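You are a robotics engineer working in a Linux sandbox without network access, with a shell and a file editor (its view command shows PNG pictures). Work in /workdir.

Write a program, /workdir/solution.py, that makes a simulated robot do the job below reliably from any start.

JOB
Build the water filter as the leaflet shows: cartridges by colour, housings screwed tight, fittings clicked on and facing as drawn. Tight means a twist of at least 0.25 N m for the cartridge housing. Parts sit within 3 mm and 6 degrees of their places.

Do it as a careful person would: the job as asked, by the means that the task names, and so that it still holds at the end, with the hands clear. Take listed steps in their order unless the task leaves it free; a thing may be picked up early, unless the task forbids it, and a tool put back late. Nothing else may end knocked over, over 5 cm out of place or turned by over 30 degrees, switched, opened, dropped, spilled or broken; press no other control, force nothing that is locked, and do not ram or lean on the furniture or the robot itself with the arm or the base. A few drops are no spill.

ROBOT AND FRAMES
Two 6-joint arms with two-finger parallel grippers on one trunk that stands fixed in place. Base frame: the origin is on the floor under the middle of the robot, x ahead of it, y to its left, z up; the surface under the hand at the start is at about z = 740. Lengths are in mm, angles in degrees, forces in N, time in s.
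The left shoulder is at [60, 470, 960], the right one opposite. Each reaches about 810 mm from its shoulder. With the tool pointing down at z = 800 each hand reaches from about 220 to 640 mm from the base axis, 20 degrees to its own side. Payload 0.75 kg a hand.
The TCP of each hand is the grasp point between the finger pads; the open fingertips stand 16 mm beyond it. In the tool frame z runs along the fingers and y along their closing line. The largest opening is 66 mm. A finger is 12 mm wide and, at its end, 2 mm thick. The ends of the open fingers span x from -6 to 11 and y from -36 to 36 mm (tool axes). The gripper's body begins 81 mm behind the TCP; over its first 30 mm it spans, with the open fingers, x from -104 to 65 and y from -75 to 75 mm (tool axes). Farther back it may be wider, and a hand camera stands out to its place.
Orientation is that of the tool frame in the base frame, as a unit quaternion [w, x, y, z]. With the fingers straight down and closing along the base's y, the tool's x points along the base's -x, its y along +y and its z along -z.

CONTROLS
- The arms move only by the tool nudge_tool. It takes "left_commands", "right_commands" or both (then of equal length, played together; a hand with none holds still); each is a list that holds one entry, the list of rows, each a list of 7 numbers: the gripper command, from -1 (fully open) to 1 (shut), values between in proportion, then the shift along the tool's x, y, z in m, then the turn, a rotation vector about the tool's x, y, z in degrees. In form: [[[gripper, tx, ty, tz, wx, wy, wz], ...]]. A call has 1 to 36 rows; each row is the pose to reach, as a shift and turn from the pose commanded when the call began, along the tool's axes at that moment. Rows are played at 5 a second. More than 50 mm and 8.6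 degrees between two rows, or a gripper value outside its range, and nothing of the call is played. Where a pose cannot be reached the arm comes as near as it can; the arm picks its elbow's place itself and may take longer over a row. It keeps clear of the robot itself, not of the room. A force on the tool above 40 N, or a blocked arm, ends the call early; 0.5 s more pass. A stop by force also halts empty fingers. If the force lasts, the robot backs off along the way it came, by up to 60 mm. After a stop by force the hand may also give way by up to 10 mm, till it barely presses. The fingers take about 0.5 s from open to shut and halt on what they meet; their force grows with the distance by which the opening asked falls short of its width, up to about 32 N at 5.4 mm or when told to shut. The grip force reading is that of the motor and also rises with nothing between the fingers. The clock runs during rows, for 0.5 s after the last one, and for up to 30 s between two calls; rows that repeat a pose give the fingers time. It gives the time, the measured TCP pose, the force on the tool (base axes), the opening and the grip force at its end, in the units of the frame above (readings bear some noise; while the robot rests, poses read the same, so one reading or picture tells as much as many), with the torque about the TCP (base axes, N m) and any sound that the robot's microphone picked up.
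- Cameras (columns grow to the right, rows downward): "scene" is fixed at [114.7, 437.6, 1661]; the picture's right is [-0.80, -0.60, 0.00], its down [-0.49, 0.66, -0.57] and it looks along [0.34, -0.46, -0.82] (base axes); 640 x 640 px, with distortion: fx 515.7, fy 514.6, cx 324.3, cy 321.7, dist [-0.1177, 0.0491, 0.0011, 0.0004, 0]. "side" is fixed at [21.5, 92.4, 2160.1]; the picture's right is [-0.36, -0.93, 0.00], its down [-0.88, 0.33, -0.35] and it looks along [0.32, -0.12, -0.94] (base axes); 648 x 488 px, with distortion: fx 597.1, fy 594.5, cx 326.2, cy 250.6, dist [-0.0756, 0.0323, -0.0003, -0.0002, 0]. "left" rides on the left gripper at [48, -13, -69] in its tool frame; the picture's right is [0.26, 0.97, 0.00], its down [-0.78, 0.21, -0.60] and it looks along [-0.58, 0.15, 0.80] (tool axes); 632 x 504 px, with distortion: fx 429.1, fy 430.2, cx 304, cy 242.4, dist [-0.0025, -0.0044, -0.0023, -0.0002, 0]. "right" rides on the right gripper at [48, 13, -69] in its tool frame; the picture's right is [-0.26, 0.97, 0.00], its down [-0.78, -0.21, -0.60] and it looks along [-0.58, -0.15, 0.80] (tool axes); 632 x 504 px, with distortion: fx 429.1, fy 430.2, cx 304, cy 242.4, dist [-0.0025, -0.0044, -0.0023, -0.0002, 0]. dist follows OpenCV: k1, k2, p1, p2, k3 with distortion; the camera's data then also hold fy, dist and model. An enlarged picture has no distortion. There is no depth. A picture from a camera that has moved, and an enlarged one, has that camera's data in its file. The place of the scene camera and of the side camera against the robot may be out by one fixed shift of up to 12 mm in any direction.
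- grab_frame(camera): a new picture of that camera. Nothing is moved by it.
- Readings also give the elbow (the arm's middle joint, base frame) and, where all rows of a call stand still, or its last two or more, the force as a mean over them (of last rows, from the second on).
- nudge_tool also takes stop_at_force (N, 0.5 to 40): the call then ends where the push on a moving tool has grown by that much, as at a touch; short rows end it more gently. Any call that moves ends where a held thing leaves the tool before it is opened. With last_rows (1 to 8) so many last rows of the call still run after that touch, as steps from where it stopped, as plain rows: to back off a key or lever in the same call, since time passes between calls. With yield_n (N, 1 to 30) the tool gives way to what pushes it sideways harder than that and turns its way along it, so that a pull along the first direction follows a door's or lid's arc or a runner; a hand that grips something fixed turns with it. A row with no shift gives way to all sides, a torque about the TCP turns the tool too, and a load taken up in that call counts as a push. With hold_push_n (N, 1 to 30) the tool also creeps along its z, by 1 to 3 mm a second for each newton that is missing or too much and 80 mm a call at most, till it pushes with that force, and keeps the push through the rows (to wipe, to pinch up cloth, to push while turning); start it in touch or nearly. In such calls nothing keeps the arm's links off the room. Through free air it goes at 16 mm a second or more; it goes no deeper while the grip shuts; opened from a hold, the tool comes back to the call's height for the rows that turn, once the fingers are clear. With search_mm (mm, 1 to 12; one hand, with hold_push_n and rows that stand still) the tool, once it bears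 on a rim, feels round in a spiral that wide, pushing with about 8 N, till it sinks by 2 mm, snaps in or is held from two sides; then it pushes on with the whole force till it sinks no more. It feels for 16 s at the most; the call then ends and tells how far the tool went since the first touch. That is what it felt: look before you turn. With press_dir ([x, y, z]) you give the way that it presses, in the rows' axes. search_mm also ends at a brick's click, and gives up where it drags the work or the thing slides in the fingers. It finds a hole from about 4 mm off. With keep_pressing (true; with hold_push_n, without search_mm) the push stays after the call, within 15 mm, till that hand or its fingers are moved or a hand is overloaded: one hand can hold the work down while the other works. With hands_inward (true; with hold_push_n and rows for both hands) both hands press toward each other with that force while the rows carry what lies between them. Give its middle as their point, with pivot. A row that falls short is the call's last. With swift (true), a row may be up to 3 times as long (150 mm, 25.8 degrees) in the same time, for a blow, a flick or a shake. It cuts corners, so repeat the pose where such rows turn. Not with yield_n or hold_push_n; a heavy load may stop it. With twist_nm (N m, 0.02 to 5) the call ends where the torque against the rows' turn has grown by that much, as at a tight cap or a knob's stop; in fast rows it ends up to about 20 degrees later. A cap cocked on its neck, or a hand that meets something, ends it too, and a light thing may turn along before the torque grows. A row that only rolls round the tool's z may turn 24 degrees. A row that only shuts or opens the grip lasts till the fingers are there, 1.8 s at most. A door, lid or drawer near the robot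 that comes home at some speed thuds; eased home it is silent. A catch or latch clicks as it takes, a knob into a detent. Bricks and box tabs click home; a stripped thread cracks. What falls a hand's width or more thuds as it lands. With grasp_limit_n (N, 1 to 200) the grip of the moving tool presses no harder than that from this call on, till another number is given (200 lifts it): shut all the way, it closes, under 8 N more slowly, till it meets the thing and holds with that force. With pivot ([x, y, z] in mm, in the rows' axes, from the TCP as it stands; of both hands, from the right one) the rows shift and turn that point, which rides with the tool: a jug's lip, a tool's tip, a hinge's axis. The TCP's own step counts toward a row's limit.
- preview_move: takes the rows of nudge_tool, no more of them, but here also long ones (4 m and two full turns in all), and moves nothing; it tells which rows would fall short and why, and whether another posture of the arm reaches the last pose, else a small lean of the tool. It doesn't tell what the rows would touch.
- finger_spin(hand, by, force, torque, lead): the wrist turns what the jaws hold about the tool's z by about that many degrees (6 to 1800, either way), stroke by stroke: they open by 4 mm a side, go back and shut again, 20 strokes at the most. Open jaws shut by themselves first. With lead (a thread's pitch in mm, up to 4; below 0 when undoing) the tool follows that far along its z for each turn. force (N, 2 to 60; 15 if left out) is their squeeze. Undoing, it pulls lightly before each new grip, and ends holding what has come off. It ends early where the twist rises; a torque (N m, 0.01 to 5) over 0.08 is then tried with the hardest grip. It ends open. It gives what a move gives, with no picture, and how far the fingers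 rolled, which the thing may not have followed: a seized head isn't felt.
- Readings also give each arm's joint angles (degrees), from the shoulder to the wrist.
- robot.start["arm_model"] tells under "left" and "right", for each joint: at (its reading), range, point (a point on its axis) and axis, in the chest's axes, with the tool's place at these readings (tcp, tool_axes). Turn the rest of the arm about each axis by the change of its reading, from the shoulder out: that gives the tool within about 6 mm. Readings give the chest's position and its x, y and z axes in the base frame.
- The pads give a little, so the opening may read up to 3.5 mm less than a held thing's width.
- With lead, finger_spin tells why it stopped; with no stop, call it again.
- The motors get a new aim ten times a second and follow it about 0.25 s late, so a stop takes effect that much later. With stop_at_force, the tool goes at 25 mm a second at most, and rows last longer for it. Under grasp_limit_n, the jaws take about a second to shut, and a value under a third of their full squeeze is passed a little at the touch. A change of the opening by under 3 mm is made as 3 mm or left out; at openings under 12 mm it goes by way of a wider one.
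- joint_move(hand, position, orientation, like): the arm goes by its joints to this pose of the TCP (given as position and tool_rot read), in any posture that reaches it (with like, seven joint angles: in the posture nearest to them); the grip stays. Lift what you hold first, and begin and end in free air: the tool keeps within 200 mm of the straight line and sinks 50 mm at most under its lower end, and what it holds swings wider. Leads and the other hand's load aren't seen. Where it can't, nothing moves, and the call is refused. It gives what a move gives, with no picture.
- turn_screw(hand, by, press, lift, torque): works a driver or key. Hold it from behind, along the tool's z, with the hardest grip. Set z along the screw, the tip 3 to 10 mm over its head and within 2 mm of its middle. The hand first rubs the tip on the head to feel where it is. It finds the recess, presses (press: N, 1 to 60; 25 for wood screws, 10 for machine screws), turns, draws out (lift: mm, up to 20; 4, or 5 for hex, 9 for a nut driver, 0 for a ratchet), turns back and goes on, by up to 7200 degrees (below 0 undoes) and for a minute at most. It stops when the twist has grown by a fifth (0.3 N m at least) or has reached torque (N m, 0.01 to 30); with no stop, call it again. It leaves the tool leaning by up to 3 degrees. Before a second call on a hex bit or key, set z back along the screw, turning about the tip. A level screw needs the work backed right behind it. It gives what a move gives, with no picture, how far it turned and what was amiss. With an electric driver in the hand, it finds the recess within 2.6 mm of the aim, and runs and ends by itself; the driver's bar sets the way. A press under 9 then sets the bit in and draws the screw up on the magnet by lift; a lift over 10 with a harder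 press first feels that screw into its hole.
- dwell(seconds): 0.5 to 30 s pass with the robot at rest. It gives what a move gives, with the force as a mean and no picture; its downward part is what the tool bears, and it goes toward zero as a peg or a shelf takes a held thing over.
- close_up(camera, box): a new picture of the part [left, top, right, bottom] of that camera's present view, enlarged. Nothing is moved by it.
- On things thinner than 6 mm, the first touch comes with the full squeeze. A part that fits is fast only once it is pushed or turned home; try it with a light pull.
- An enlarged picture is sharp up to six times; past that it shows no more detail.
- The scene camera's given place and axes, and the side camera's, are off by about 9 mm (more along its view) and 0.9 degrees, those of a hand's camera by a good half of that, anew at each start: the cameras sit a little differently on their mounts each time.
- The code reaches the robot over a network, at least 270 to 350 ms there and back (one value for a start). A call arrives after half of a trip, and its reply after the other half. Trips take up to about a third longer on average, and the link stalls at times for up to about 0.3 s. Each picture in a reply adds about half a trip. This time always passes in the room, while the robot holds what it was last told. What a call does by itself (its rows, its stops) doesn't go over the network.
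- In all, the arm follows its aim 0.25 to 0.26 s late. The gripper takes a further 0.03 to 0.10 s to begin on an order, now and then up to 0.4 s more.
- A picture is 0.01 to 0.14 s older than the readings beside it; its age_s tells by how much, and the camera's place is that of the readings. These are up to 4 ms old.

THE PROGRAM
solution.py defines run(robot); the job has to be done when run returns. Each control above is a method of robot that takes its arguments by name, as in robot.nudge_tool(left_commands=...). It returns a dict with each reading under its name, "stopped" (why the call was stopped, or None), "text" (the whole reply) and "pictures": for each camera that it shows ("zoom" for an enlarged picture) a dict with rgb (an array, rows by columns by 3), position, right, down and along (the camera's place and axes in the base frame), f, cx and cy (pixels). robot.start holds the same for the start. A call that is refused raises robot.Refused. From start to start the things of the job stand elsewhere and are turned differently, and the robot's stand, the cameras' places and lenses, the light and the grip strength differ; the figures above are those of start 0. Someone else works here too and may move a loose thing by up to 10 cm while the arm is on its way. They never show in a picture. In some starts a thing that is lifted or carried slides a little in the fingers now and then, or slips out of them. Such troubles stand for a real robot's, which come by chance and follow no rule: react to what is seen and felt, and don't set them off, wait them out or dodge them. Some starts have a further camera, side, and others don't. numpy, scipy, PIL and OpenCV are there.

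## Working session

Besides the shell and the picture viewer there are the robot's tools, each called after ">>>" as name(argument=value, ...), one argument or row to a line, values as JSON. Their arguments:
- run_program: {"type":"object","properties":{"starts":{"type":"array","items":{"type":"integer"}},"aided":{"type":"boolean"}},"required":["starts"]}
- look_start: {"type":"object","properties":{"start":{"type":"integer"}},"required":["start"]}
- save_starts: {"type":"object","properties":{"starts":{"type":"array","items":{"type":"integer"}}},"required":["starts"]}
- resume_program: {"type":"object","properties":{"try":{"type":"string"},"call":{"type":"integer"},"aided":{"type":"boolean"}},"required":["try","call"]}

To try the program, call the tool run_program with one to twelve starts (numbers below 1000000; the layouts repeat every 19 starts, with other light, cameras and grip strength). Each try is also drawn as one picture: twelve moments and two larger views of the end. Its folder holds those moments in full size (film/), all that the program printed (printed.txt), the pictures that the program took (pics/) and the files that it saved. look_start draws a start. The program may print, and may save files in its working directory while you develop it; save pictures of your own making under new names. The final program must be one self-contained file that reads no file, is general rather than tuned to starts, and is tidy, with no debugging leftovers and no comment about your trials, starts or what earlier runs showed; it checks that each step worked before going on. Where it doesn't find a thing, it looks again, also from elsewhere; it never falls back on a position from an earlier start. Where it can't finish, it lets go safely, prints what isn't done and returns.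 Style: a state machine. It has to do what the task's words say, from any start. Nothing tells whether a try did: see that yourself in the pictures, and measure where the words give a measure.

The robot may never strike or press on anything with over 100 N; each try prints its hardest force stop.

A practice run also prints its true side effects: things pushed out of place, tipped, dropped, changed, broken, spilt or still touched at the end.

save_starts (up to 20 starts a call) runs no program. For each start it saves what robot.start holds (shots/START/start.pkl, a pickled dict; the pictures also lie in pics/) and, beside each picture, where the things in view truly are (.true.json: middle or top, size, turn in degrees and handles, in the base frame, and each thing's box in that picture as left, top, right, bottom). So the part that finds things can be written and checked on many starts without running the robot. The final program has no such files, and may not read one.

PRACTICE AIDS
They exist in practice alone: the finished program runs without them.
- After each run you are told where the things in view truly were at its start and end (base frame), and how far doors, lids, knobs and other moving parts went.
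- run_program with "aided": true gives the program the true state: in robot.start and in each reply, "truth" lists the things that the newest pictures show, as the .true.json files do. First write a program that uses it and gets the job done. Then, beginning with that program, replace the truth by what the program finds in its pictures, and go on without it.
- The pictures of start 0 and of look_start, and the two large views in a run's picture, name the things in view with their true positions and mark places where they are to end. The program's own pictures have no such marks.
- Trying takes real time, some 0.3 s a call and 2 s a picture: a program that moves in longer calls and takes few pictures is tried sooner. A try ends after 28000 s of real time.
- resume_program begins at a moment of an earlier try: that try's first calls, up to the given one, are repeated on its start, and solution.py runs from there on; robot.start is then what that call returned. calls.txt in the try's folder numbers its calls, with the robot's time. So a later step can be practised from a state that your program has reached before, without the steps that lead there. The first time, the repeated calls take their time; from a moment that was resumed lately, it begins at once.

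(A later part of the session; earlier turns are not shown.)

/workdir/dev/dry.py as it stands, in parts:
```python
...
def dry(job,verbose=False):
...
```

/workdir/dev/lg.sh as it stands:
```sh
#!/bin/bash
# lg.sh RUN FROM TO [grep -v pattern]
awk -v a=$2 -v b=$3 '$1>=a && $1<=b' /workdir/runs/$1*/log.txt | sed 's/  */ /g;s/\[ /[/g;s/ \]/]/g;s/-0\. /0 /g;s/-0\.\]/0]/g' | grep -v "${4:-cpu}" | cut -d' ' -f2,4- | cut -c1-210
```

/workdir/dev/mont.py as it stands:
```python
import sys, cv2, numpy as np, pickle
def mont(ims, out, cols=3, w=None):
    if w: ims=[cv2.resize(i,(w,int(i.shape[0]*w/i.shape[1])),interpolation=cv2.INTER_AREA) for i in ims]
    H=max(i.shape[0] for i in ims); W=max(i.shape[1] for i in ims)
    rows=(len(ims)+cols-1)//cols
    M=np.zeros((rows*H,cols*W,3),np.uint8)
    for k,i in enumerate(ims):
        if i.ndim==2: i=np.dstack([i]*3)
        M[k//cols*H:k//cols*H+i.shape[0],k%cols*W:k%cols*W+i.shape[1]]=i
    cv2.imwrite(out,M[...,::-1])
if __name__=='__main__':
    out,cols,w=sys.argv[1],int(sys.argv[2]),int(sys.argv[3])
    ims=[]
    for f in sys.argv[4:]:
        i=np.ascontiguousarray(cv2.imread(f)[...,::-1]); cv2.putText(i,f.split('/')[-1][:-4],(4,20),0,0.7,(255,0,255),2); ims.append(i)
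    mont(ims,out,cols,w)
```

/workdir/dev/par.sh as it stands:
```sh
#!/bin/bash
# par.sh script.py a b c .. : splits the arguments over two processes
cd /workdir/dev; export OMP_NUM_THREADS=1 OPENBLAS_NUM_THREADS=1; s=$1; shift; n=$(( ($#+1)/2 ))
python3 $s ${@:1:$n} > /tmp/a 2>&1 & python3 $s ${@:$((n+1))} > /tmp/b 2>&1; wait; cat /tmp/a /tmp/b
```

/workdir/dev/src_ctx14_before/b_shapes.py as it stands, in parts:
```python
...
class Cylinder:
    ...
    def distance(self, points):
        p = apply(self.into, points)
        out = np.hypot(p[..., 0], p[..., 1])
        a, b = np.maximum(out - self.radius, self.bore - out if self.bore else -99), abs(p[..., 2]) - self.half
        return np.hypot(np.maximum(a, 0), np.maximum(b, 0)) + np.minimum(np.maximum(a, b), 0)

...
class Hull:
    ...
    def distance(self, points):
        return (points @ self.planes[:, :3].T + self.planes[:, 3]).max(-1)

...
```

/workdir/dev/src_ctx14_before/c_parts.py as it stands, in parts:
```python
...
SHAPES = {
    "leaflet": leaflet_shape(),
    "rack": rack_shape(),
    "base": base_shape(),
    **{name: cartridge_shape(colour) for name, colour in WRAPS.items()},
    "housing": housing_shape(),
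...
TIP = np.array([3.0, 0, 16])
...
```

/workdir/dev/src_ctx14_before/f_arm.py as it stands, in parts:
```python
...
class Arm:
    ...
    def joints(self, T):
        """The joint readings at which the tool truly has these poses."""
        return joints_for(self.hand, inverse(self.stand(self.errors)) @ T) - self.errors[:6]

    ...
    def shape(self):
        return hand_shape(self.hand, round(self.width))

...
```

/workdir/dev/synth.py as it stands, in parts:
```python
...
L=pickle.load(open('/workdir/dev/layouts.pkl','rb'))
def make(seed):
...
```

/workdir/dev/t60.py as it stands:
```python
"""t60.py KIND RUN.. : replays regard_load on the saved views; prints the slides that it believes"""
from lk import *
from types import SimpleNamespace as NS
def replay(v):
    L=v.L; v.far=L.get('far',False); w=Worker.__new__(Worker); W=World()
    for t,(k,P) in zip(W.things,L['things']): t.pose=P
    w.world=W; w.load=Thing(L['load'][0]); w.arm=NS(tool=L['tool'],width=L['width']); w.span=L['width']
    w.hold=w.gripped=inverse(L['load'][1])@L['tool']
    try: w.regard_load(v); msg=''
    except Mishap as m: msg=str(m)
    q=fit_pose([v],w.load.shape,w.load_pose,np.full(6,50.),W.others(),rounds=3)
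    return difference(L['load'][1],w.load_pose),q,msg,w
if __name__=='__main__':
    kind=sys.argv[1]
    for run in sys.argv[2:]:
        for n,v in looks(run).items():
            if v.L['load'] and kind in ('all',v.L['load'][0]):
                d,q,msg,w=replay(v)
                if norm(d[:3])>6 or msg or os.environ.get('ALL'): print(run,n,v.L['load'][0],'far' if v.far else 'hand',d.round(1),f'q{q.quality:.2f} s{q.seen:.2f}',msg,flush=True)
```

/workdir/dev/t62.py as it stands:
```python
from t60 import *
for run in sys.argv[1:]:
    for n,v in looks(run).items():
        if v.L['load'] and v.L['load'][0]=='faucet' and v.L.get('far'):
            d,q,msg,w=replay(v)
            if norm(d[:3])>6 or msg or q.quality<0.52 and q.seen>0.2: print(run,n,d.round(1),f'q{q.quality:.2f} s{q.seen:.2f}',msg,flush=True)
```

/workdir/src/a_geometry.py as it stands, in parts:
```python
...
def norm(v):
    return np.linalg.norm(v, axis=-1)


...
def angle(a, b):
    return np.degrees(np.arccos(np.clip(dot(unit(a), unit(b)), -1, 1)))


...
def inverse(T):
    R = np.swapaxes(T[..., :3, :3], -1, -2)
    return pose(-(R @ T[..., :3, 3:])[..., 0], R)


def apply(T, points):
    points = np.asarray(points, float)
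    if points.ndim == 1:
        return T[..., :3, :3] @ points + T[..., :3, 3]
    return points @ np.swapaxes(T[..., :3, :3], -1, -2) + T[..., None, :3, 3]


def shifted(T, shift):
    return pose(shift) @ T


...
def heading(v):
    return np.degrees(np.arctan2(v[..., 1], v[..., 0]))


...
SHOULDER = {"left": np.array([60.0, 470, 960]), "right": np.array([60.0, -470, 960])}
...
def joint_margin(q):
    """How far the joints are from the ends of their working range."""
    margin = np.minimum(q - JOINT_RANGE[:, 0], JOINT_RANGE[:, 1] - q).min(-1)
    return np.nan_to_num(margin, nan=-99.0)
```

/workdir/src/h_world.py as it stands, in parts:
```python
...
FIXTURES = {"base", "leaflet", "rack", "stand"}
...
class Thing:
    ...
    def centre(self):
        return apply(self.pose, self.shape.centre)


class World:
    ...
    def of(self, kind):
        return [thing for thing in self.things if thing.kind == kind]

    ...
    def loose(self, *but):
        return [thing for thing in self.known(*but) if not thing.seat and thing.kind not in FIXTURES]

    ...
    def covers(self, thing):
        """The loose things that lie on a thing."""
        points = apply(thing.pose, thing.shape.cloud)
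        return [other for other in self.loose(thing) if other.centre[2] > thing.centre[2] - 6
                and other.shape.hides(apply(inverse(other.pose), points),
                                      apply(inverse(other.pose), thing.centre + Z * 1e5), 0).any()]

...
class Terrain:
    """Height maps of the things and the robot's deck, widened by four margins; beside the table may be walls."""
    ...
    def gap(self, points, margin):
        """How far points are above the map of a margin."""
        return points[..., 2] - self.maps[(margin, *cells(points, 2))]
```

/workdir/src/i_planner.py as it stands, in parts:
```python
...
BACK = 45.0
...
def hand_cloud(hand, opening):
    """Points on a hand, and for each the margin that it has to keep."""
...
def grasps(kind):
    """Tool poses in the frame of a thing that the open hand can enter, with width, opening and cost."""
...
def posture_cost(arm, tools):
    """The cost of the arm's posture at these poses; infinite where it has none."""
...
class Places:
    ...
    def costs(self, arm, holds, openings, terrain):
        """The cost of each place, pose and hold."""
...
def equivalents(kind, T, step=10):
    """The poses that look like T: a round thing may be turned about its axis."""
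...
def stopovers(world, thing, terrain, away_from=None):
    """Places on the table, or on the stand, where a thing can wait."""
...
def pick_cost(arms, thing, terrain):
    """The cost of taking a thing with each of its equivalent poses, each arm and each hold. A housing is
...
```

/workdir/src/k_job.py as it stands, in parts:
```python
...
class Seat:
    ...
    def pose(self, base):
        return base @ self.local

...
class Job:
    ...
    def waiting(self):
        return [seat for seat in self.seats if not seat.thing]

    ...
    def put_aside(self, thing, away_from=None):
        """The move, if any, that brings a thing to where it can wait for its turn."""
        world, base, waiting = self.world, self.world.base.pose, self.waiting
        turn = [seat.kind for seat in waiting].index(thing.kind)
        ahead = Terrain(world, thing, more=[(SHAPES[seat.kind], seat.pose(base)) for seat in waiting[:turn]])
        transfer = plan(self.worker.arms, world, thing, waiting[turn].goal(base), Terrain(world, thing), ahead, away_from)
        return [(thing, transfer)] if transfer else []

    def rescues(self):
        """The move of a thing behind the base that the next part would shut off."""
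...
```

```bash
cd /workdir; dev/lg.sh 054_start90 880 905 | cut -c1-150; echo; dev/lg.sh 056_start109 1008 1045 | cut -c1-150;  python3 dev/mont.py v/a.png 3 520 runs/054_start90/p0891look_faucet.jpg runs/056_start109/p1017look_faucet.jpg runs/056_start109/p1034look_faucet.jpg runs/056_start114/p1030look_faucet.jpg runs/052_start73/p0289look_faucet.jpg runs/052_start73/p0291look_faucet.jpg
```

```text
880 lower 13.6 F0.0 [-1.1 -0.9 15.5 -0.3 0.2 0] F [-3.8 -2.3 4.8] w 9.8
881 lower 8.1 F0.0 [1.6 2.8 15.4 0.6 -0.2 -0.1] F [3.4 1.8 12.3] w 9.9
883 load faucet q0.76/0.78 s0.57 [1. -4.8 0.8 -3.1 -1. -0.1] w 9.8
883 host base q0.96 s0.07 n1 [-0.2 0. 0. 0. 0 -0.1]
883 rel [1.2 -4.2 24.6 -3.1 -1. 0]
886 bring [0. 0. 18.3] miss [-0.6 0.5 -0.3 -0.1 0.1 0.] n 3
887 lower 12.5 F0.0 [-0.4 1.7 16. 0.4 0.2 -0.1] F [0. -0.8 8.6] w 9.8
888 !! the right tool went since the first touch: [-5.4, 8.8, -2.1]
889 !! stopped in row 2 (right hand): the force on the tool changed by as much as was asked; the commanded pose now lies on the row's line, as far alo
889 SEEK [-6. 7.3 1.1]
891 load faucet q0.60/0.78 s0.57 [-0.9 -8.1 1.7 -4.9 0.7 0] w 9.8
891 host base q0.95 s0.07 n1 [-0.5 0.2 0. 0.1 0. 0]
891 rel [-4.7 -10. 15.2 -5.5 2. -0.6]
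894 bring [0. 0. 18.3] miss [1.1 -0.4 -1.1 0 -0.2 0.1] n 3
895 lower 11.7 F0.0 [1.4 1.9 13.3 0.3 -0.1 0.1] F [3.2 0.5 6.] w 9.8
896 lower 6.2 F0.0 [2.8 3.8 13.1 0.6 -0.5 -0.2] F [6. 3.4 12.] w 9.8
898 load faucet q0.67/0.77 s0.59 [0.5 0.5 -0.2 0.2 -0.7 -0.1] w 9.8
898 host base q0.90 s0.06 n1 [-0.3 0.1 0. 0. 0 0]
898 rel [1.3 2.5 22.8 0.6 -0.8 -0.1]
899 bring [1.5 0. 18.3] miss [-0.2 -1.5 0.6 -0.2 0.1 0.] n 1
900 lower 13.4 F0.0 [0 0.8 15.8 0.2 0 0.] F [2.3 0.7 5.9] w 9.8
901 lower 7.9 F0.0 [0.8 4.1 15.2 1. -0.2 -0.2] F [5.3 1.7 13.2] w 9.8
903 load faucet q0.82/0.82 s0.58 [0.2 -3.2 0.4 -2.1 -0.3 -0.4] w 9.8
903 host base q0.90 s0.07 n1 [-0.3 0.1 0. 0. 0 -0.1]
903 rel [0.3 -2.8 21.7 -2. -0.2 -0.1]
904 bring [-0.7 1.3 18.3] miss [-0.7 -0.3 -0.8 -0.3 0.1 -0.2] n 1
905 lower 12.0 F0.0 [1. 0.1 15.8 0.1 -0.1 0] F [2.1 1.3 6.1] w 9.8

2345 [-0.8 -1.3 17.8] miss [-0.8 -0.3 0. 0.2 0.4 -0.2] n 1
2346 12.3 F0.0 [0.8 0.4 16.2 0.4 0. 0] F [-6.2 -1.8 6.6] w 9.9
2348 faucet q0.52/0.55 s0.18 [0. 0.1 0. -0.3 0.5 0] w 9.9
2348 stand q0.00 s0.00 n1 [0. 0. 0. 0. 0. 0.]
2348 [-1.2 -1.5 19.4 -0.4 0.9 -0.1]
2351 [0.8 1.3 17.8] miss [-0.6 -0.9 0. 0. 0. 0.] n 1
2352 12.3 F0.0 [0.5 0.2 14.9 0.3 -0.1 -0.2] F [-4.7 -1.9 4.3] w 9.9
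2354 6.8 F0.0 [4.4 2.3 14.2 0.9 -0.5 -0.6] F [-7.4 -2.7 11.7] w 9.9
2355 faucet q0.37/0.73 s0.15 [-3.2 1.3 3.9 -2.6 3.1 0.1] w 9.9
2355 stand q0.00 s0.00 n1 [0. 0. 0. 0. 0. 0.]
2355 [-4.8 1.7 24.1 -2.7 3.1 0.3]
2359 [-1.5 0. 17.8] miss [-0.9 1.1 1.5 0 0.5 0] n 1
2361 13.8 F0.0 [3.5 1.7 18.8 0.6 -0.6 -0.3] F [-2.6 -1.1 7.] w 9.9
2378 the right tool went since the first touch: [-1.1, 2.6, -0.8]
2379 stopped in row 2 (right hand): the force on the tool changed by as much as was asked; the commanded pose now lies on the row's line, as far along
2379 [-1.4 3. -0.7]
2380 faucet q0.53 s0.18 [0.2 0.1 0 -0.1 -0.1 0] w 9.5
2380 stand q0.00 s0.00 n1 [0. 0. 0. 0. 0. 0.]
2380 [0.2 -1.2 19.6 -0.1 0.1 -0.4]
2383 [0.8 -1.3 17.8] miss [0.1 1.7 -0.9 0 0 0] n 1
2385 11.4 F0.0 [1.6 1.4 14.8 0.1 0.1 -0.2] F [-7.3 -0.8 8.2] w 9.5
2386 faucet q0.64 s0.18 [0.4 0.2 0 0 -0.3 0] w 9.5
2386 stand q0.00 s0.00 n1 [0. 0. 0. 0. 0. 0.]
2386 [-2.1 1.4 19.6 -0.2 0.3 0.1]
2386 set_down the faucet does not go on
2386
2396 faucet q0.38/0.74 s0.31 [-1.1 -2. 2.5 -1. 0.6 -0.7] w 9.5
2400 [0. 0. 6.] miss [1.1 -0.1 -0.2 0 0. 0.2] n 1
2401 -3.0 F0.0 [0.9 1.1 -3.4 0.3 0 0.2] F [-7.7 -2.3 3.1] w 9.5
2404 23 -> 23.5 [0.7 0.6 0.8]
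2407 faucet q0.58 s0.45 n5 [3.5 2.9 0.2 0 -0.1 2.3]
2407 faucet right from [675. -401. 752.] tilt 96 at 40 lean 46 w 10.8 -> STAND [462. -278. 750.] tilt 0 lean 50 cost 10.2
2421 23 -> 23.5 [0.2 0.6 4.1]
2423 faucet q0.70 s0.45 n5 [-1.7 1.3 0.2 0 -0.1 -0.9][ WARN:0@0.016] global loadsave.cpp:275 findDecoder imread_('runs/056_start109/p1017look_faucet.jpg'): can't open/read file: check file path/integrity
Traceback (most recent call last):
  File "/workdir/dev/mont.py", line 15, in <module>
    i=np.ascontiguousarray(cv2.imread(f)[...,::-1]); cv2.putText(i,f.split('/')[-1][:-4],(4,20),0,0.7,(255,0,255),2); ims.append(i)
                           ~~~~~~~~~~~~~^^^^^^^^^^
TypeError: 'NoneType' object is not subscriptable
```

View /workdir/v/a.png

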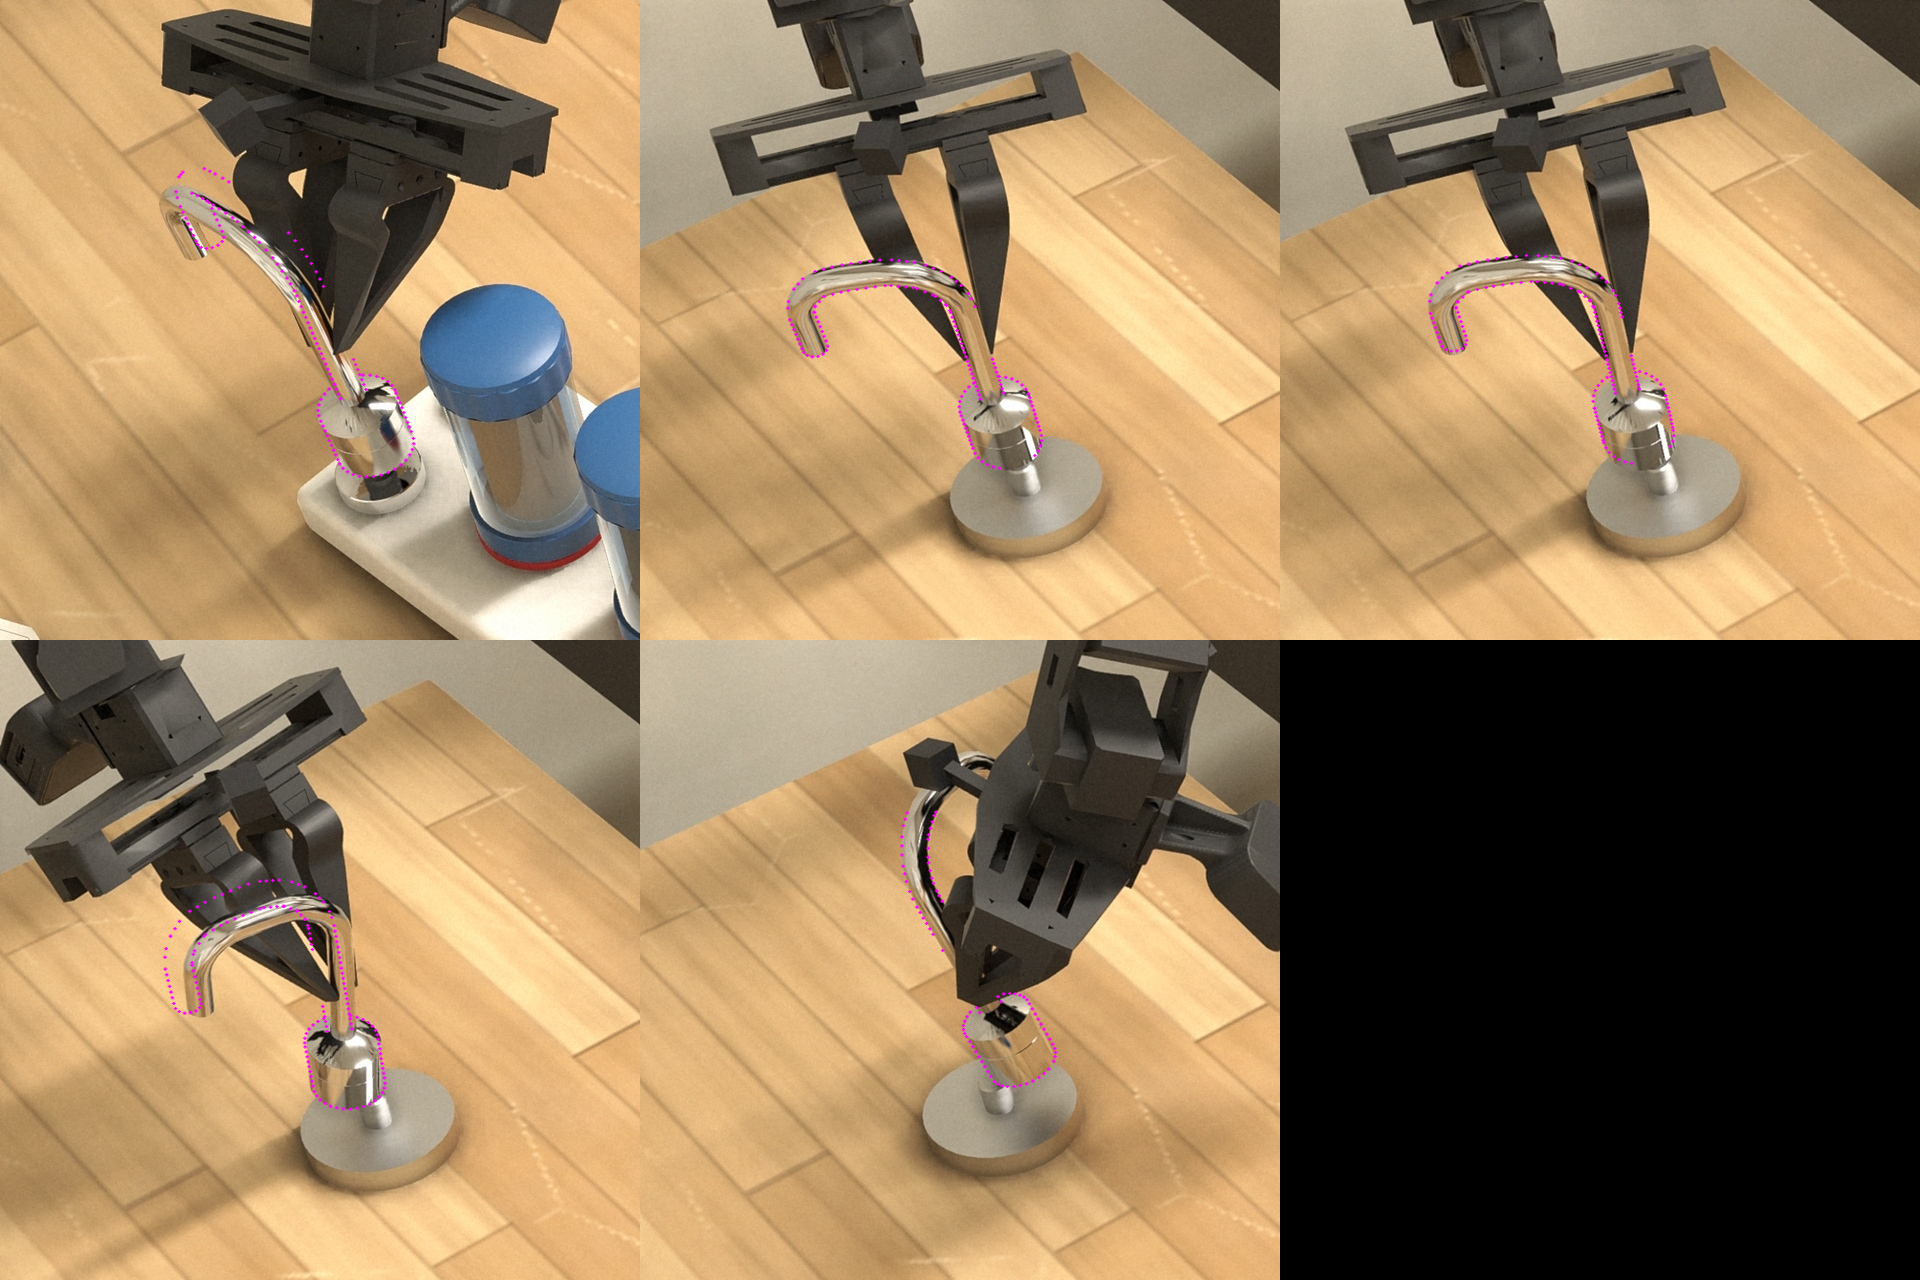

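```bash
cd /workdir; cat src/c_parts.py; grep -n "JOINT_RANGE\|JOINT_LIMITS\|^TIP\|def joint_margin" -A1 src/a_geometry.py | head -40; grep -n "def hand_shape" -B22 -A22 src/*.py | cut -d- -f3- | head -5
```

```text
# ---------------------------------------------------------------- the kit

DECK = 30.0
STATIONS = {"sediment": -84.0, "carbon": 0.0, "resin": 84.0}
WRAPS = {"sediment": "pale", "carbon": "black", "resin": "orange"}
INLET, GAUGE_PIN, TAP_PIN, CAP_PIN = (-152, 30), (-152, -30), (152, 30), (152, -30)


def pin(radius, low, high, bevel=0.8):
    return [(0, low), (radius, low), (radius, high - bevel), (radius - bevel, high), (0, high)]


def base_shape():
    shape = Shape(4.0)
    for name, x in STATIONS.items():
        shape.lathe(pin(21.2, 0, 14.6), "grey", pose([x, 0, DECK]))
        shape.lathe(pin(6.27, 14.6, 30.8, 1.2), "grey", pose([x, 0, DECK]))
        shape.patch([(x + a, b, DECK + 0.2) for a, b in ((-20.1, -50), (20.1, -50), (20.1, -35.8), (-20.1, -35.8))],
                    WRAPS[name])
    shape.lathe(pin(6.8, 0, 15.8), "brass", pose([*GAUGE_PIN, DECK]))
    shape.lathe(pin(10.35, 0, 14.8)[:-1] + [(6.15, 14.8), (6.15, 10)], "grey", pose([*INLET, DECK]), [4])
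    for place in (TAP_PIN, CAP_PIN):
        shape.lathe(pin(6.8, 0, 23.8), "grey", pose([*place, DECK]))
    for out, half, length in ((X, 179.6, 48), (-X, 179.6, 48), (Y, 57.6, 170), (-Y, 57.6, 170)):
        middle, along = out * (half - 5.3) + Z * (DECK - 5.3), np.cross(Z, out) * length
        shape.limb(middle - along, middle + along, (5.3, 5.3), "white", facing=out + Z * 0.8)
    shape.mark([(x, y, DECK) for x in range(-170, 171, 20) for y in (-29, 30, 46) if abs(x) < 135 or y > 40], "white")
    shape.solids.append(Hull([(x * (180 - cut), y * (58 - cut), z) for x in (1, -1) for y in (1, -1)
                              for cut, z in ((0.5, 0), (0.5, DECK - 5.5), (5.5, DECK))]))
    return shape.finish()


def cartridge_shape(colour):
    return (Shape().lathe([(6.8, 4), (6.8, 0), (17.4, 0), (18, 0.6), (18, 4.7), (0, 4.7)], "white", creases=[1])
            .lathe([(17.9, 4.7), (17.9, 80.1)], colour)
            .lathe([(0, 80.1), (18, 80.1), (18, 84.2), (17.4, 84.8), (6.8, 84.8), (6.8, 81)], "white", creases=[4])
            .finish())


def housing_shape():
    return (Shape(4.0).lathe([(21.6, 3), (21.6, 0), (26.9, 0), (27.7, 0.8), (27.7, 14), (0, 14)], "blue", creases=[1])
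            .lathe([(27.7, 14), (25.3, 14), (25.3, 15)], "blue", creases=[1]).lathe([(25.3, 14), (25.3, 91.6)], "glass")
            .lathe([(25.3, 90.6), (25.3, 91.6), (27.5, 91.6)], "blue", creases=[1])
            .lathe([(0, 91.6), (27.5, 91.6), (27.5, 106.9), (26, 110.4), (16, 112.2), (0, 113.2)], "blue").finish())


def gauge_shape():
    dial = pose([0, 0, 45], about(0, -90))
    return (Shape(2.5).lathe([(7.3, 3), (7.3, 0), (12.5, 0), (13, 0.5), (13, 17.2), (11.3, 17.2), (6.1, 27.5)],
                             "brass", creases=[1])
            .lathe([(0, -8), (20.9, -8), (20.9, 6.2), (19, 8.1), (0, 8.1)], "black", dial)
            .patch(apply(dial, round_z(*range(360, 0, -24)) * 19 - Z * 8.1), "dial").finish())


def elbow_shape():
    nozzle = pose([0, 0, 34], about(1, -90))
    return (Shape(2.0).lathe([(10.9, 3), (10.9, 0), (15, 0), (15.5, 0.5), (15.5, 37.7), (11.5, 43.9), (0, 43.9)],
                             "grey", creases=[1])
            .lathe([(8, 13), (8, 28), (0, 28)], "grey", nozzle)
            .lathe([(0, 28.1), (6.8, 28.1), (6.8, 31.8), (3.4, 31.8), (3.4, 29)], "blue", nozzle, [1, 3]).finish())


def faucet_shape():
    path = [(0, 32.6), (0, 96), (1.2, 103.1), (5.5, 112), (13.5, 119.9), (24.8, 124.4), (33, 124.8), (44, 124.8),
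            (54.7, 123), (62.4, 114.9), (65, 107), (65, 84.6)]
    return (Shape().lathe([(7.2, 3), (7.2, 0), (15.3, 0), (15.8, 0.5), (15.8, 28), (5.3, 32.6)], "chrome", creases=[1])
            .tube([(x, 0, z) for x, z in path], 5.3, "chrome")
            .lathe([(5.3, -1), (5.3, 0), (0, 0)], "chrome", pose([65, 0, 84.6], about(0, 180))).finish())


def leaflet_shape():
    card = [(0, 210, 0), (0, -210, 0), (150, -210, 268), (150, 210, 268)]
    shape = Shape(12.0).patch(card, "white")
    shape.solids.append(Hull(card + [(193, y, 0) for y in (210, -210)]))
    return shape.finish()


def rack_shape():
    shape = Shape(5.0).block((-70, 70), (-105, 105), (0, 16), "any")
    for y in (-75, -25, 25, 75):
        shape.lathe([(9, 16.1), (6.7, 16.1), (6.7, 14)], "any", pose([-45, y, 0]), [1])
        shape.mark([(-45, y, 16)], "dark")
    for y in (-68, 0, 68):
        shape.mark(about(2, np.arange(0, 360, 45))[..., 0] * 25 + [22.5, y, 27], "red")
    shape.solids.append(Hull.box((12, 33), (-102, 102), (16, 24)))
    return shape.finish()


SHAPES = {
    "leaflet": leaflet_shape(),
    "rack": rack_shape(),
    "base": base_shape(),
    **{name: cartridge_shape(colour) for name, colour in WRAPS.items()},
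    "housing": housing_shape(),
    "gauge": gauge_shape(),
    "elbow": elbow_shape(),
    "faucet": faucet_shape(),
    "seal": Shape().lathe([(21.9, 1), (21.9, 0), (27.7, 0), (27.7, 4.6), (21.9, 4.6), (21.9, 0), (23, 0)],
                          "red", bore=21.9).finish(),
    "plug": Shape(2.0).lathe([(0, 0), (5.6, 0), (6.2, 0.6), (6.2, 9.8), (11.4, 9.8), (11.4, 18.9), (10.4, 19.9),
                              (0, 19.9)], "green").finish(),
    "strainer": Shape(2.0).lathe([(0, 0), (5.2, 0), (5.8, 0.6), (5.8, 13.3)], "any")
    .lathe([(0, 13.3), (9.8, 13.3), (9.8, 21.4), (9.3, 21.9), (4.8, 21.9), (4.8, 17)], "yellow", creases=[4]).finish(),
    "cap": Shape(2.5).lathe([(7.3, 3), (7.3, 0), (14.5, 0), (14.5, 21.3), (11, 24.8), (0, 24.8)],
                            "blue", creases=[1]).finish(),
    "collar": Shape(2.5).lathe([(7.3, 4), (7.3, 0), (17.8, 0), (17.4, 9), (7.3, 9), (7.3, 5)],
                               "chrome", creases=[1, 2, 3, 4], bore=7.3).finish(),
    "stand": Shape().lathe([(0, 0), (35, 0), (35, 10.4), (6.7, 10.4), (6.7, 24.7), (0, 24.7)],
                           "chrome", creases=[2]).finish(),
}

ROUND = {*STATIONS, "housing", "seal", "plug", "strainer", "cap", "collar", "stand"}
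FACING = {"gauge", "elbow", "faucet"}
CLICKING = FACING | {"cap"}
COUNTS = {"seal": 3, "plug": 3, "housing": 3, "collar": 2}


def resting(kind, tilt=0.0, roll=0.0, height=0.0):
    """The pose, over the origin, of a thing that rests tipped so far on a top of that height."""
    T = pose(R=about(1, tilt) @ about(2, roll))
    return SHAPES[kind].lowered(shifted(T, -apply(T, SHAPES[kind].centre)), height)


# The ways in which a thing can rest: upright first, then as (tilt, roll).
TIPPED = {
    **{name: [(90, 0)] for name in STATIONS},
    "housing": [(90, 0), (180, 0)],
    "plug": [(90, 0), (62, 0), (180, 0)],
    "strainer": [(72, 0), (90, 0), (180, 0)],
    "cap": [(90, 0), (180, 0)],
    "gauge": [(96.2, 90), (96.2, -90)],
    "elbow": [(90, 105.8), (90, -105.8), (180, 0)],
    "faucet": [(96.4, 90), (96.4, -90)],
}
RESTS = {kind: [resting(kind, *way) for way in [(0, 0), *TIPPED.get(kind, [])]] for kind in SHAPES}
ON_STAND, STAND_PIN = pose(Z * 10.4), 14.3
LEANING = pose(Z * 1.8, about(1, 4.5))

OPEN = 66.0
TIP = np.array([3.0, 0, 16])
FINGER = np.array([(x, y, z) for z, xs, ys in (
    (16.3, (-1, 8), (0, 2)), (-30, (-17, 21), (4,)), (-30, (-9, 13), (25,)), (-47, (-24, 28), (5.5,)),
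    (-47, (-20, 24), (28.5,)), (-73, (-24, 28), (8, 28.5))) for x in xs for y in ys])


@lru_cache(None)
def fingers_shape(width):
    return Shape(solids=[Hull((FINGER + Y * width / 2) * [1, sign, 1]) for sign in (1, -1)]).finish()


@lru_cache(None)
def hand_shape(hand, width):
    side = 13 if hand == "right" else -13
    return Shape(solids=fingers_shape(width).solids + [
        Hull.box((-25, 24), (-76, 76), (-100, -73)),
        Hull([(x, side + y, z) for x, z in ((56, -66), (38, -79), (68, -83), (51, -96)) for y in (-13, 13)]),
        Hull.box((-40, 55), (-24, 24), (-135, -95)),
        Hull.box((-104, -40), (-26, 26), (-140, -95)),
        Cylinder(np.eye(4), 38, -220, -135)]).finish()
141:JOINT_RANGE = np.array([[-115, 115], [-80, 69.8], [30, 152], [-160, 160], [6, 123], [-171, 171]])
142:JOINT_LIMITS = JOINT_RANGE + np.outer([3, 0, 3.5, 3, 2.5, 3], [-1, 1])
143-
--
184:def joint_margin(q):
185-    """How far the joints are from the ends of their working range."""
186:    margin = np.minimum(q - JOINT_RANGE[:, 0], JOINT_RANGE[:, 1] - q).min(-1)
187-    return np.nan_to_num(margin, nan=-99.0)
    "cap": [(90, 0), (180, 0)],
    "gauge": [(96.2, 90), (96.2, -90)],
    "elbow": [(90, 105.8), (90, -105.8), (180, 0)],
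    "faucet": [(96.4, 90), (96.4, -90)],
}
```

```bash
cd /workdir/dev; cat > t63.py <<'EOF'
"""t63.py SEED KIND.. : why a thing can't be picked"""
from synth import *
def why(job,t,terr):
    holds,w,op,own=grasps(t.kind); P=equivalents(t.kind,t.pose); tools=(P[:,None]@holds).reshape(-1,4,4); ops=np.tile(op,len(P)); idx=np.tile(np.arange(len(holds)),len(P))
    for arm in job.worker.arms:
        lean=angle(tools[:,:3,2],-Z); lev=(abs(tools[:,2,1])<.66)&(tools[:,2,2]<.1)
        pc=posture_cost(arm,tools); a=lev&(pc<np.inf)
        if not a.any(): print(' ',arm.hand,'no posture'); continue
        b=a&(joint_margin(arm.joints(tools@pose(-Z*BACK)))>.5)&(joint_margin(arm.joints(shifted(tools,Z*25)))>.5)
        print(' ',arm.hand,'posture',a.sum(),'min lean',lean[a].min().round(),'reach',b.sum(),lean[b].min(initial=99).round())
        res=[]
        for i in np.flatnonzero(b):
            pts,m=hand_cloud(arm.hand,ops[i]); g=terr.gap(apply(tools[i],pts),m)-np.take((-2.6,3),m); k=g.argmin(); res.append((g[k],i,pts[k],apply(tools[i],pts[k])))
        for g,i,p,W in sorted(res,key=lambda r:-r[0])[:3]: print('    gap',round(g,1),'lean',lean[i].round(),'w',w[idx[i]],'pt',p.round(),'at',W.round(),'q3',arm.joints(tools[i])[2].round(),'cost',pc[i].round(1))
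if __name__=='__main__':
    a=sys.argv[1:]
    for seed,kind in zip(a[::2],a[1::2]):
        k,job=make(int(seed)); W=job.world
        for t in W.of(kind):
            r=min(norm(t.centre[:2]-s[:2]) for s in SHOULDER.values())
            if r>640:
                print(seed,kind,t.centre.round(),'r',r.round(),'in base',apply(inverse(W.base.pose),t.centre).round(),'base',W.base.pose[:3,3].round(),heading(W.base.pose[:3,0]).round(),'gap',W.base.shape.distance(apply(inverse(W.base.pose)@t.pose,t.shape.cloud)).min().round(),'cost',pick_cost(job.worker.arms,t,Terrain(W,t)).min().round(1)); why(job,t,Terrain(W,*W.loose()))
EOF
python3 t63.py 4 collar 6 gauge 15 faucet; python3 - <<'EOF'
from synth import *
print('real things behind the base or far')
for run,th,_ in L:
    B=th[0][1]; out=[]
    for kind,P in th:
        if kind in FIXTURES or kind=='seal': continue
        sh=SHAPES[kind]; c=apply(P,sh.centre); r=min(norm(c[:2]-s[:2]) for s in SHOULDER.values()); g=SHAPES['base'].distance(apply(inverse(B)@P,sh.cloud)).min()
        loc=apply(inverse(B),c)
        if r>640 and c[0]>B[0,3]-20 and g<130: out.append(f'{kind[:5]} r{r:.0f} g{g:.0f} ({loc[0]:.0f},{loc[1]:.0f})')
    gs=[SHAPES['base'].distance(apply(inverse(B)@P,SHAPES[k].cloud)).min() for k,P in th if k not in FIXTURES]
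    print(int(run.split('start')[1])%19,B[:2,3].round(),heading(B[:3,0]).round(),'mingap',round(min(gs)),'; '.join(out))
EOF
```

```text
4 collar [639. -66. 744.] r 706.0 in base [152. 115.   4.] base [501.  65. 740.] -81.0 gap 40.0 cost inf
  left no posture
  right posture 244 min lean 40.0 reach 228 40.0
    gap -1.3 lean 40.0 w 35.6 pt [ 38.  26. -79.] at [553. -89. 795.] q3 47.0 cost 2.4
    gap -1.3 lean 40.0 w 35.6 pt [ 38.  26. -79.] at [553. -89. 795.] q3 47.0 cost 2.4
    gap -1.3 lean 40.0 w 35.6 pt [ 38.  26. -79.] at [550. -74. 795.] q3 45.0 cost 2.8
6 gauge [624.  21. 751.] r 721.0 in base [-25. 135.  11.] base [489.  -3. 740.] -90.0 gap 43.0 cost inf
  left no posture
  right posture 5 min lean 51.0 reach 4 51.0
    gap -13.5 lean 51.0 w 26.0 pt [ 68.  26. -83.] at [495.  -8. 789.] q3 49.0 cost 5.9
    gap -37.5 lean 55.0 w 26.0 pt [ 68.  26. -83.] at [489.   1. 765.] q3 51.0 cost 5.3
    gap -47.7 lean 55.0 w 26.0 pt [-104.   26.  -95.] at [469. -50. 725.] q3 52.0 cost 4.7
15 faucet [ 669. -117.  751.] r 704.0 in base [ 73. 130.  11.] base [538. -44. 740.] -90.0 gap 21.0 cost 3.9
  left no posture
  right posture 49 min lean 26.0 reach 43 26.0
    gap 6.8 lean 26.0 w 10.8 pt [ -1. -14.  16.] at [ 626. -103.  744.] q3 37.0 cost 3.4
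    gap 3.3 lean 39.0 w 10.8 pt [-1. 14. 16.] at [ 647. -118.  741.] q3 43.0 cost 3.5
    gap 1.0 lean 39.0 w 10.8 pt [ 20.  39. -41.] at [591. -93. 774.] q3 46.0 cost 2.7
real things behind the base or farTraceback (most recent call last):
  File "<stdin>", line 3, in <module>
TypeError: cannot unpack non-iterable int object
```

```bash
cd /workdir/dev; python3 - <<'EOF'
from synth import *
print('real things behind the base or far')
for k in range(19):
    run,th,_=L[k]
    B=th[0][1]; out=[]
    for kind,P in th:
        if kind in FIXTURES or kind=='seal': continue
        sh=SHAPES[kind]; c=apply(P,sh.centre); r=min(norm(c[:2]-s[:2]) for s in SHOULDER.values()); g=SHAPES['base'].distance(apply(inverse(B)@P,sh.cloud)).min()
        loc=apply(inverse(B),c)
        if r>640: out.append(f'{kind[:5]} r{r:.0f}'+(f' g{g:.0f} ({loc[0]:.0f},{loc[1]:.0f})' if g<150 and loc[1]>40 else ''))
    gs=[SHAPES['base'].distance(apply(inverse(B)@P,SHAPES[k].cloud)).min() for k,P in th if k not in FIXTURES]
    print(k,B[:2,3].round(),heading(B[:3,0]).round(),'mingap',round(min(gs)),'; '.join(out))
EOF
sed -n 135,187p ../src/a_geometry.py
```

```text
real things behind the base or far
0 [ 475. -101.] -91.0 mingap 2 plug r689 g57 (-59,125); plug r696 g54 (-134,123); strai r645 g82 (-266,148); colla r701
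1 [ 476. -117.] -86.0 mingap 29 plug r690 g85 (-173,154); elbow r682 g42 (-59,125)
2 [538.   3.] -90.0 mingap 18 cap r725 g50 (66,122)
3 [548.  54.] -90.0 mingap 25 housi r702 g34 (197,131); housi r648 g133 (358,136); cap r719 g32 (-8,104)
4 [ 494. -195.] -90.0 mingap 22 plug r650 g115 (-306,111); strai r729 g79 (-220,146)
5 [ 580. -168.] 90.0 mingap 26 
6 [480. -97.] -90.0 mingap 16 gauge r660 g16 (-168,106)
7 [ 494. -196.] -90.0 mingap 13 
8 [489.  -3.] -90.0 mingap 28 plug r679; elbow r676 g33 (63,113)
9 [515. -51.] -91.0 mingap 26 housi r698 g119 (279,234); plug r679 g27 (-129,95); elbow r675 g47 (72,126)
10 [493. -97.] -90.0 mingap 15 plug r677 g75 (-211,144); elbow r644 g15 (14,101)
11 [492.  -2.] -90.0 mingap 4 plug r678 g48 (-74,116); strai r643 g65 (-164,132); fauce r677 g4 (71,116)
12 [ 525. -148.] -93.0 mingap 32 housi r673; plug r694 g79 (-12,147); strai r672 g32 (-46,99)
13 [501.  65.] -81.0 mingap 40 plug r650; cap r665 g131 (325,130); strai r691 g88 (-22,155)
14 [488.  43.] -91.0 mingap 11 plug r641; plug r655 g88 (-137,157)
15 [ 560. -155.] -92.0 mingap 30 plug r728 g98 (-289,135); cap r641 g64 (195,136); colla r663 g53 (91,129)
16 [487. -98.] -90.0 mingap 4 plug r712 g55 (-114,123); elbow r677 g46 (-14,128)
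17 [538. -44.] -90.0 mingap 21 plug r721 g66 (-131,135); plug r685 g21 (-127,89)
18 [478.  10.] -83.0 mingap 32 cap r724 g71 (44,143); elbow r658 g56 (-80,140)

SHOULDER = {"left": np.array([60.0, 470, 960]), "right": np.array([60.0, -470, 960])}
MIRROR = {"left": np.array([-1, 1, 1, -1, 1, -1]), "right": np.ones(6)}
UPPER_ARM, FOREARM, HAND_LENGTH = np.hypot(300, 60), 300.0, 199.8
ELBOW_SET = np.degrees(np.arctan2(60, 300))
FLANGE = about(1, 90.0)
JOINT_RANGE = np.array([[-115, 115], [-80, 69.8], [30, 152], [-160, 160], [6, 123], [-171, 171]])
JOINT_LIMITS = JOINT_RANGE + np.outer([3, 0, 3.5, 3, 2.5, 3], [-1, 1])


def chain(hand, q):
    """Tool pose, elbow, wrist and the six joint axes for joint angles q."""
    q = np.asarray(q, float) * MIRROR[hand]
    waist = about(2, q[..., 0])
    elbow = SHOULDER[hand] + (waist @ about(1, q[..., 1] + ELBOW_SET))[..., 2] * UPPER_ARM
    forearm = waist @ about(1, q[..., 1] + q[..., 2] - 90)
    wrist = elbow + forearm[..., 0] * FOREARM
    rolled = forearm @ about(0, q[..., 3])
    R = rolled @ about(1, q[..., 4]) @ about(0, q[..., 5]) @ FLANGE
    axes = np.stack([waist[..., 2], waist[..., 1], waist[..., 1],
                     forearm[..., 0], rolled[..., 1], R[..., 2]], -2)
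    return pose(wrist + R[..., 2] * HAND_LENGTH, R), elbow, wrist, axes * MIRROR[hand][:, None]


def forward(hand, q):
    return chain(hand, q)[0]


def jacobian(hand, q):
    """Tool shift and turn for each degree of each joint."""
    T, elbow, wrist, axes = chain(hand, q)
    points = np.array([SHOULDER[hand]] * 2 + [elbow] + [wrist] * 3)
    return np.hstack([np.radians(np.cross(axes, T[:3, 3] - points)), axes]).T


def joints_for(hand, T):
    """Elbow-up joint angles for tool poses; NaN where the arm is too short."""
    w = T[..., :3, 3] - T[..., :3, 2] * HAND_LENGTH - SHOULDER[hand]
    span, out = norm(w), norm(w[..., :2])
    cosine = (UPPER_ARM ** 2 + span ** 2 - FOREARM ** 2) / (2 * UPPER_ARM * span)
    upper = np.arctan2(out, w[..., 2]) - np.arccos(np.where(abs(cosine) <= 1, cosine, np.nan))
    pitch = np.degrees(np.arctan2(UPPER_ARM * np.cos(upper) - w[..., 2], out - UPPER_ARM * np.sin(upper)))
    lift = np.degrees(upper) - ELBOW_SET
    M = about(1, -pitch) @ about(2, -heading(w)) @ T[..., :3, :3] @ FLANGE.T
    wrist = np.degrees([np.arctan2(M[..., 1, 0], -M[..., 2, 0]), np.arccos(np.clip(M[..., 0, 0], -1, 1)),
                        np.arctan2(M[..., 0, 1], M[..., 0, 2])])
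    return np.stack([heading(w), lift, pitch + 90 - lift, *wrist], -1) * MIRROR[hand]


def joint_margin(q):
    """How far the joints are from the ends of their working range."""
    margin = np.minimum(q - JOINT_RANGE[:, 0], JOINT_RANGE[:, 1] - q).min(-1)
    return np.nan_to_num(margin, nan=-99.0)
```

```bash
cd /workdir/dev; cat > t64.py <<'EOF'
from synth import *
seed,kind=int(sys.argv[1]),sys.argv[2]
k,job=make(seed); W=job.world; arms=job.worker.arms; base=W.base.pose
t=max(W.of(kind),key=lambda t:t.centre[0]); more=[]
for s in job.seats:
    if s.kind==kind: break
    more.append((SHAPES[s.kind],s.pose(base))); print(s.kind,s.local[:2,3],pick_cost(arms,t,Terrain(W,*W.loose(),more=more)).min().round(1),end='; ')
print(); print('covers',[o.kind for o in W.covers(t)],'pick',pick_cost(arms,t,Terrain(W,t)).min())
t0=time.time(); o=job.put_aside(t); print(o and (o[0][1].cost,o[0][1].poses[0,:3,3]),time.time()-t0)
print(dry(job,True))
EOF
python3 t64.py 15 faucet
```

```text
seal [-84.   0.] 3.8; seal [0. 0.] 3.8; seal [84.  0.] 3.8; sediment [-84.   0.] 3.8; carbon [0. 0.] 3.8; resin [84.  0.] inf; plug [-84.   0.] inf; plug [0. 0.] inf; plug [84.  0.] inf; housing [-84.   0.] inf; housing [0. 0.] inf; housing [84.  0.] inf; strainer [-152.   30.] inf; elbow [-152.   30.] inf; gauge [-152.  -30.] inf; collar [152.  30.] inf; collar [152. -30.] inf; 
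covers [] pick 3.861012532458844
(np.float64(13.101784758734734), array([ 529.08, -394.68,  750.4 ])) 3.968230724334717
seal     left   [605. 256. 766.] tilt 0 at 1 lean 25 w 6 -> SEAT [537.  40. 789.] tilt 0 lean 25 cost 1.3
seal     left   [582. 320. 766.] tilt 0 at 1 lean 40 w 6 -> SEAT [538. -44. 789.] tilt 0 lean 40 cost 3.0
seal     left   [558. 384. 766.] tilt 0 at 1 lean 10 w 6 -> table [428.   8. 743.] tilt 0 lean 10 cost 6.4
seal     right  [428.   8. 745.] tilt 0 at 1 lean 10 w 6 -> SEAT [ 538. -128.  789.] tilt 0 lean 10 cost 1.7
sediment left   [332.  62. 783.] tilt 0 at 68 lean 25 w 36 -> SEAT [537.  40. 785.] tilt 0 lean 25 cost 0.6
carbon   right  [407. 125. 782.] tilt 0 at 68 lean 40 w 36 -> SEAT [538. -44. 785.] tilt 0 lean 40 cost 1.3
resin    left   [418. 251. 782.] tilt 0 at 68 lean 5 w 36 -> table [424.  28. 739.] tilt 0 lean 5 cost 3.4
resin    right  [424.  28. 782.] tilt 0 at 68 lean 20 w 36 -> SEAT [ 538. -128.  785.] tilt 0 lean 20 cost 0.3
plug     left   [424. 480. 749.] tilt 0 at 16 lean 25 w 22.8 -> SEAT [537.  40. 860.] tilt 0 lean 25 cost 1.1
plug     left   [403. 369. 748.] tilt 0 at 16 lean 40 w 22.8 -> SEAT [538. -44. 860.] tilt 0 lean 40 cost 2.1
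plug     left   [732. 287. 749.] tilt 0 at 16 lean 35 w 22.8 -> table [423. -72. 739.] tilt 0 lean 35 cost 5.3
plug     right  [423. -71. 749.] tilt 0 at 17 lean 15 w 22.8 -> SEAT [ 538. -128.  860.] tilt 0 lean 15 cost 0.2
housing  right  [ 588. -260.  796.] tilt 0 at 96 lean 45 w 55.0 -> SEAT [537.  40. 778.] tilt 0 lean 45 cost 1.7
housing  right  [ 441. -365.  796.] tilt 0 at 95 lean 30 w 55.0 -> SEAT [538. -44. 778.] tilt 0 lean 30 cost 0.7
housing  right  [ 638. -408.  767.] tilt 89 at 60 lean 11 w 50.5 -> table [ 592. -616.  768.] tilt 90 lean 10 cost 6.2
housing  right  [ 592. -560.  768.] tilt 90 at 54 lean 35 w 50.5 -> SEAT [ 538. -128.  779.] tilt 0 lean 55 cost 2.1
strainer left   [713. 219. 749.] tilt 75 at 21 lean 46 w 19.6 -> SEAT [566. 108. 771.] tilt 0 lean 30 cost 4.2
elbow    left   [309. 215. 753.] tilt 91 at 13 lean 41 w 31.0 -> table [459. 204. 740.] tilt 0 lean 50 cost 6.2
elbow    left   [452. 200. 762.] tilt 0 at 26 lean 20 w 31.0 -> SEAT [566. 108. 770.] tilt 0 lean 20 cost 0.6
gauge    left   [354. -24. 752.] tilt 97 at 45 lean 48 w 42.0 -> table [452. 200. 740.] tilt 0 lean 50 cost 6.9
gauge    left   [452. 200. 772.] tilt 0 at 44 lean 10 w 16.2 -> SEAT [506. 107. 770.] tilt 0 lean 10 cost 0.1
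collar   right  [ 422. -501.  745.] tilt 0 at 8 lean 20 w 35.6 -> SEAT [ 569. -196.  770.] tilt 0 lean 20 cost 0.8
collar   right  [ 371. -324.  745.] tilt 0 at 9 lean 20 w 35.6 -> SEAT [ 509. -196.  770.] tilt 0 lean 20 cost 0.8
DEAD there is no way to move the faucet seal>6 resi>3 plug>5 stroke10 stroke10 hous>6 elbo>6 gaug>7[]
```

```bash
cd /workdir/dev; cat > t65.py <<'EOF'
from synth import *
seed,kind,upto=int(sys.argv[1]),sys.argv[2],sys.argv[3]
k,job=make(seed); W=job.world; arms=job.worker.arms; base=W.base.pose
t=max(W.of(kind),key=lambda t:t.centre[0])
for s in job.seats:
    if s.kind==upto: break
    th=[x for x in W.of(s.kind) if not x.seat][0]; th.seat=s; s.thing=th; th.pose=s.pose(base)
job.seat=job.waiting[0]
c=pick_cost(arms,t,Terrain(W,t)); holds,w,op,own=grasps(kind)
print([(apply(holds[h],TIP*.7).round().tolist(),c[0,1,h].round(1),angle((t.pose@holds[h])[:3,2],-Z).round()) for h in np.flatnonzero(c[0,1]<np.inf)])
o=job.put_aside(t); print(o and (o[0][1].cost,o[0][1].poses[0,:3,3]))
print(job.rescues())
for P in stopovers(W,t,Terrain(W,t)): print(len(P.poses),[(P.costs(a,holds[c[0,1]<np.inf],op[c[0,1]<np.inf],Terrain(W,t))<np.inf).sum() for a in arms])
for o in W.loose(): print(o.kind,o.centre.round(),end='; ')
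EOF
python3 t65.py 15 faucet resin
```

```text
[]
[]
[]
218 [np.int64(0), np.int64(0)]
208 [np.int64(0), np.int64(0)]
12 [np.int64(0), np.int64(0)]
housing [ 441. -365.  796.]; housing [ 588. -260.  796.]; housing [ 638. -408.  767.]; plug [403. 369. 748.]; plug [424. 480. 749.]; plug [732. 287. 749.]; cap [ 320. -259.  753.]; gauge [354. -24. 752.]; strainer [713. 219. 749.]; resin [418. 251. 782.]; elbow [309. 215. 753.]; faucet [ 669. -117.  751.]; collar [ 371. -324.  745.]; collar [ 422. -501.  745.]; 
```

```bash
cd /workdir/dev; cat > t66.py <<'EOF'
"""t66.py SEED.. : things of synthetic layouts that can't be picked even alone, with the base empty"""
from synth import *
for seed in map(int,sys.argv[1:]):
    k,job=make(seed); W=job.world; terr=Terrain(W,*W.loose())
    for t in W.loose():
        r=min(norm(t.centre[:2]-s[:2]) for s in SHOULDER.values())
        if t.kind!='seal' and r>600:
            c=pick_cost(job.worker.arms,t,terr).min()
            if c>5.5: print(seed,t.kind,'tilt',angle(t.pose[:3,2],Z).round(),'r',r.round(),'in base',apply(inverse(W.base.pose),t.centre).round()[:2],'gap',W.base.shape.distance(apply(inverse(W.base.pose)@t.pose,t.shape.cloud)).min().round(),'cost',c.round(1),flush=True)
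EOF
time timeout 570 ./par.sh t66.py $(seq 0 199)
```

```text
4 collar tilt 0.0 r 706.0 in base [152. 115.] gap 40.0 cost inf
6 gauge tilt 97.0 r 721.0 in base [-25. 135.] gap 43.0 cost inf
29 gauge tilt 97.0 r 715.0 in base [ 39. 123.] gap 34.0 cost inf
67 elbow tilt 90.0 r 712.0 in base [ 42. 108.] gap 25.0 cost inf
110 elbow tilt 90.0 r 701.0 in base [ 30. 115.] gap 31.0 cost inf
117 collar tilt 0.0 r 712.0 in base [ 90. 122.] gap 47.0 cost inf
159 elbow tilt 90.0 r 721.0 in base [-65. 146.] gap 64.0 cost inf
real	1m32.970s
user	2m55.969s
sys	0m2.117s
```

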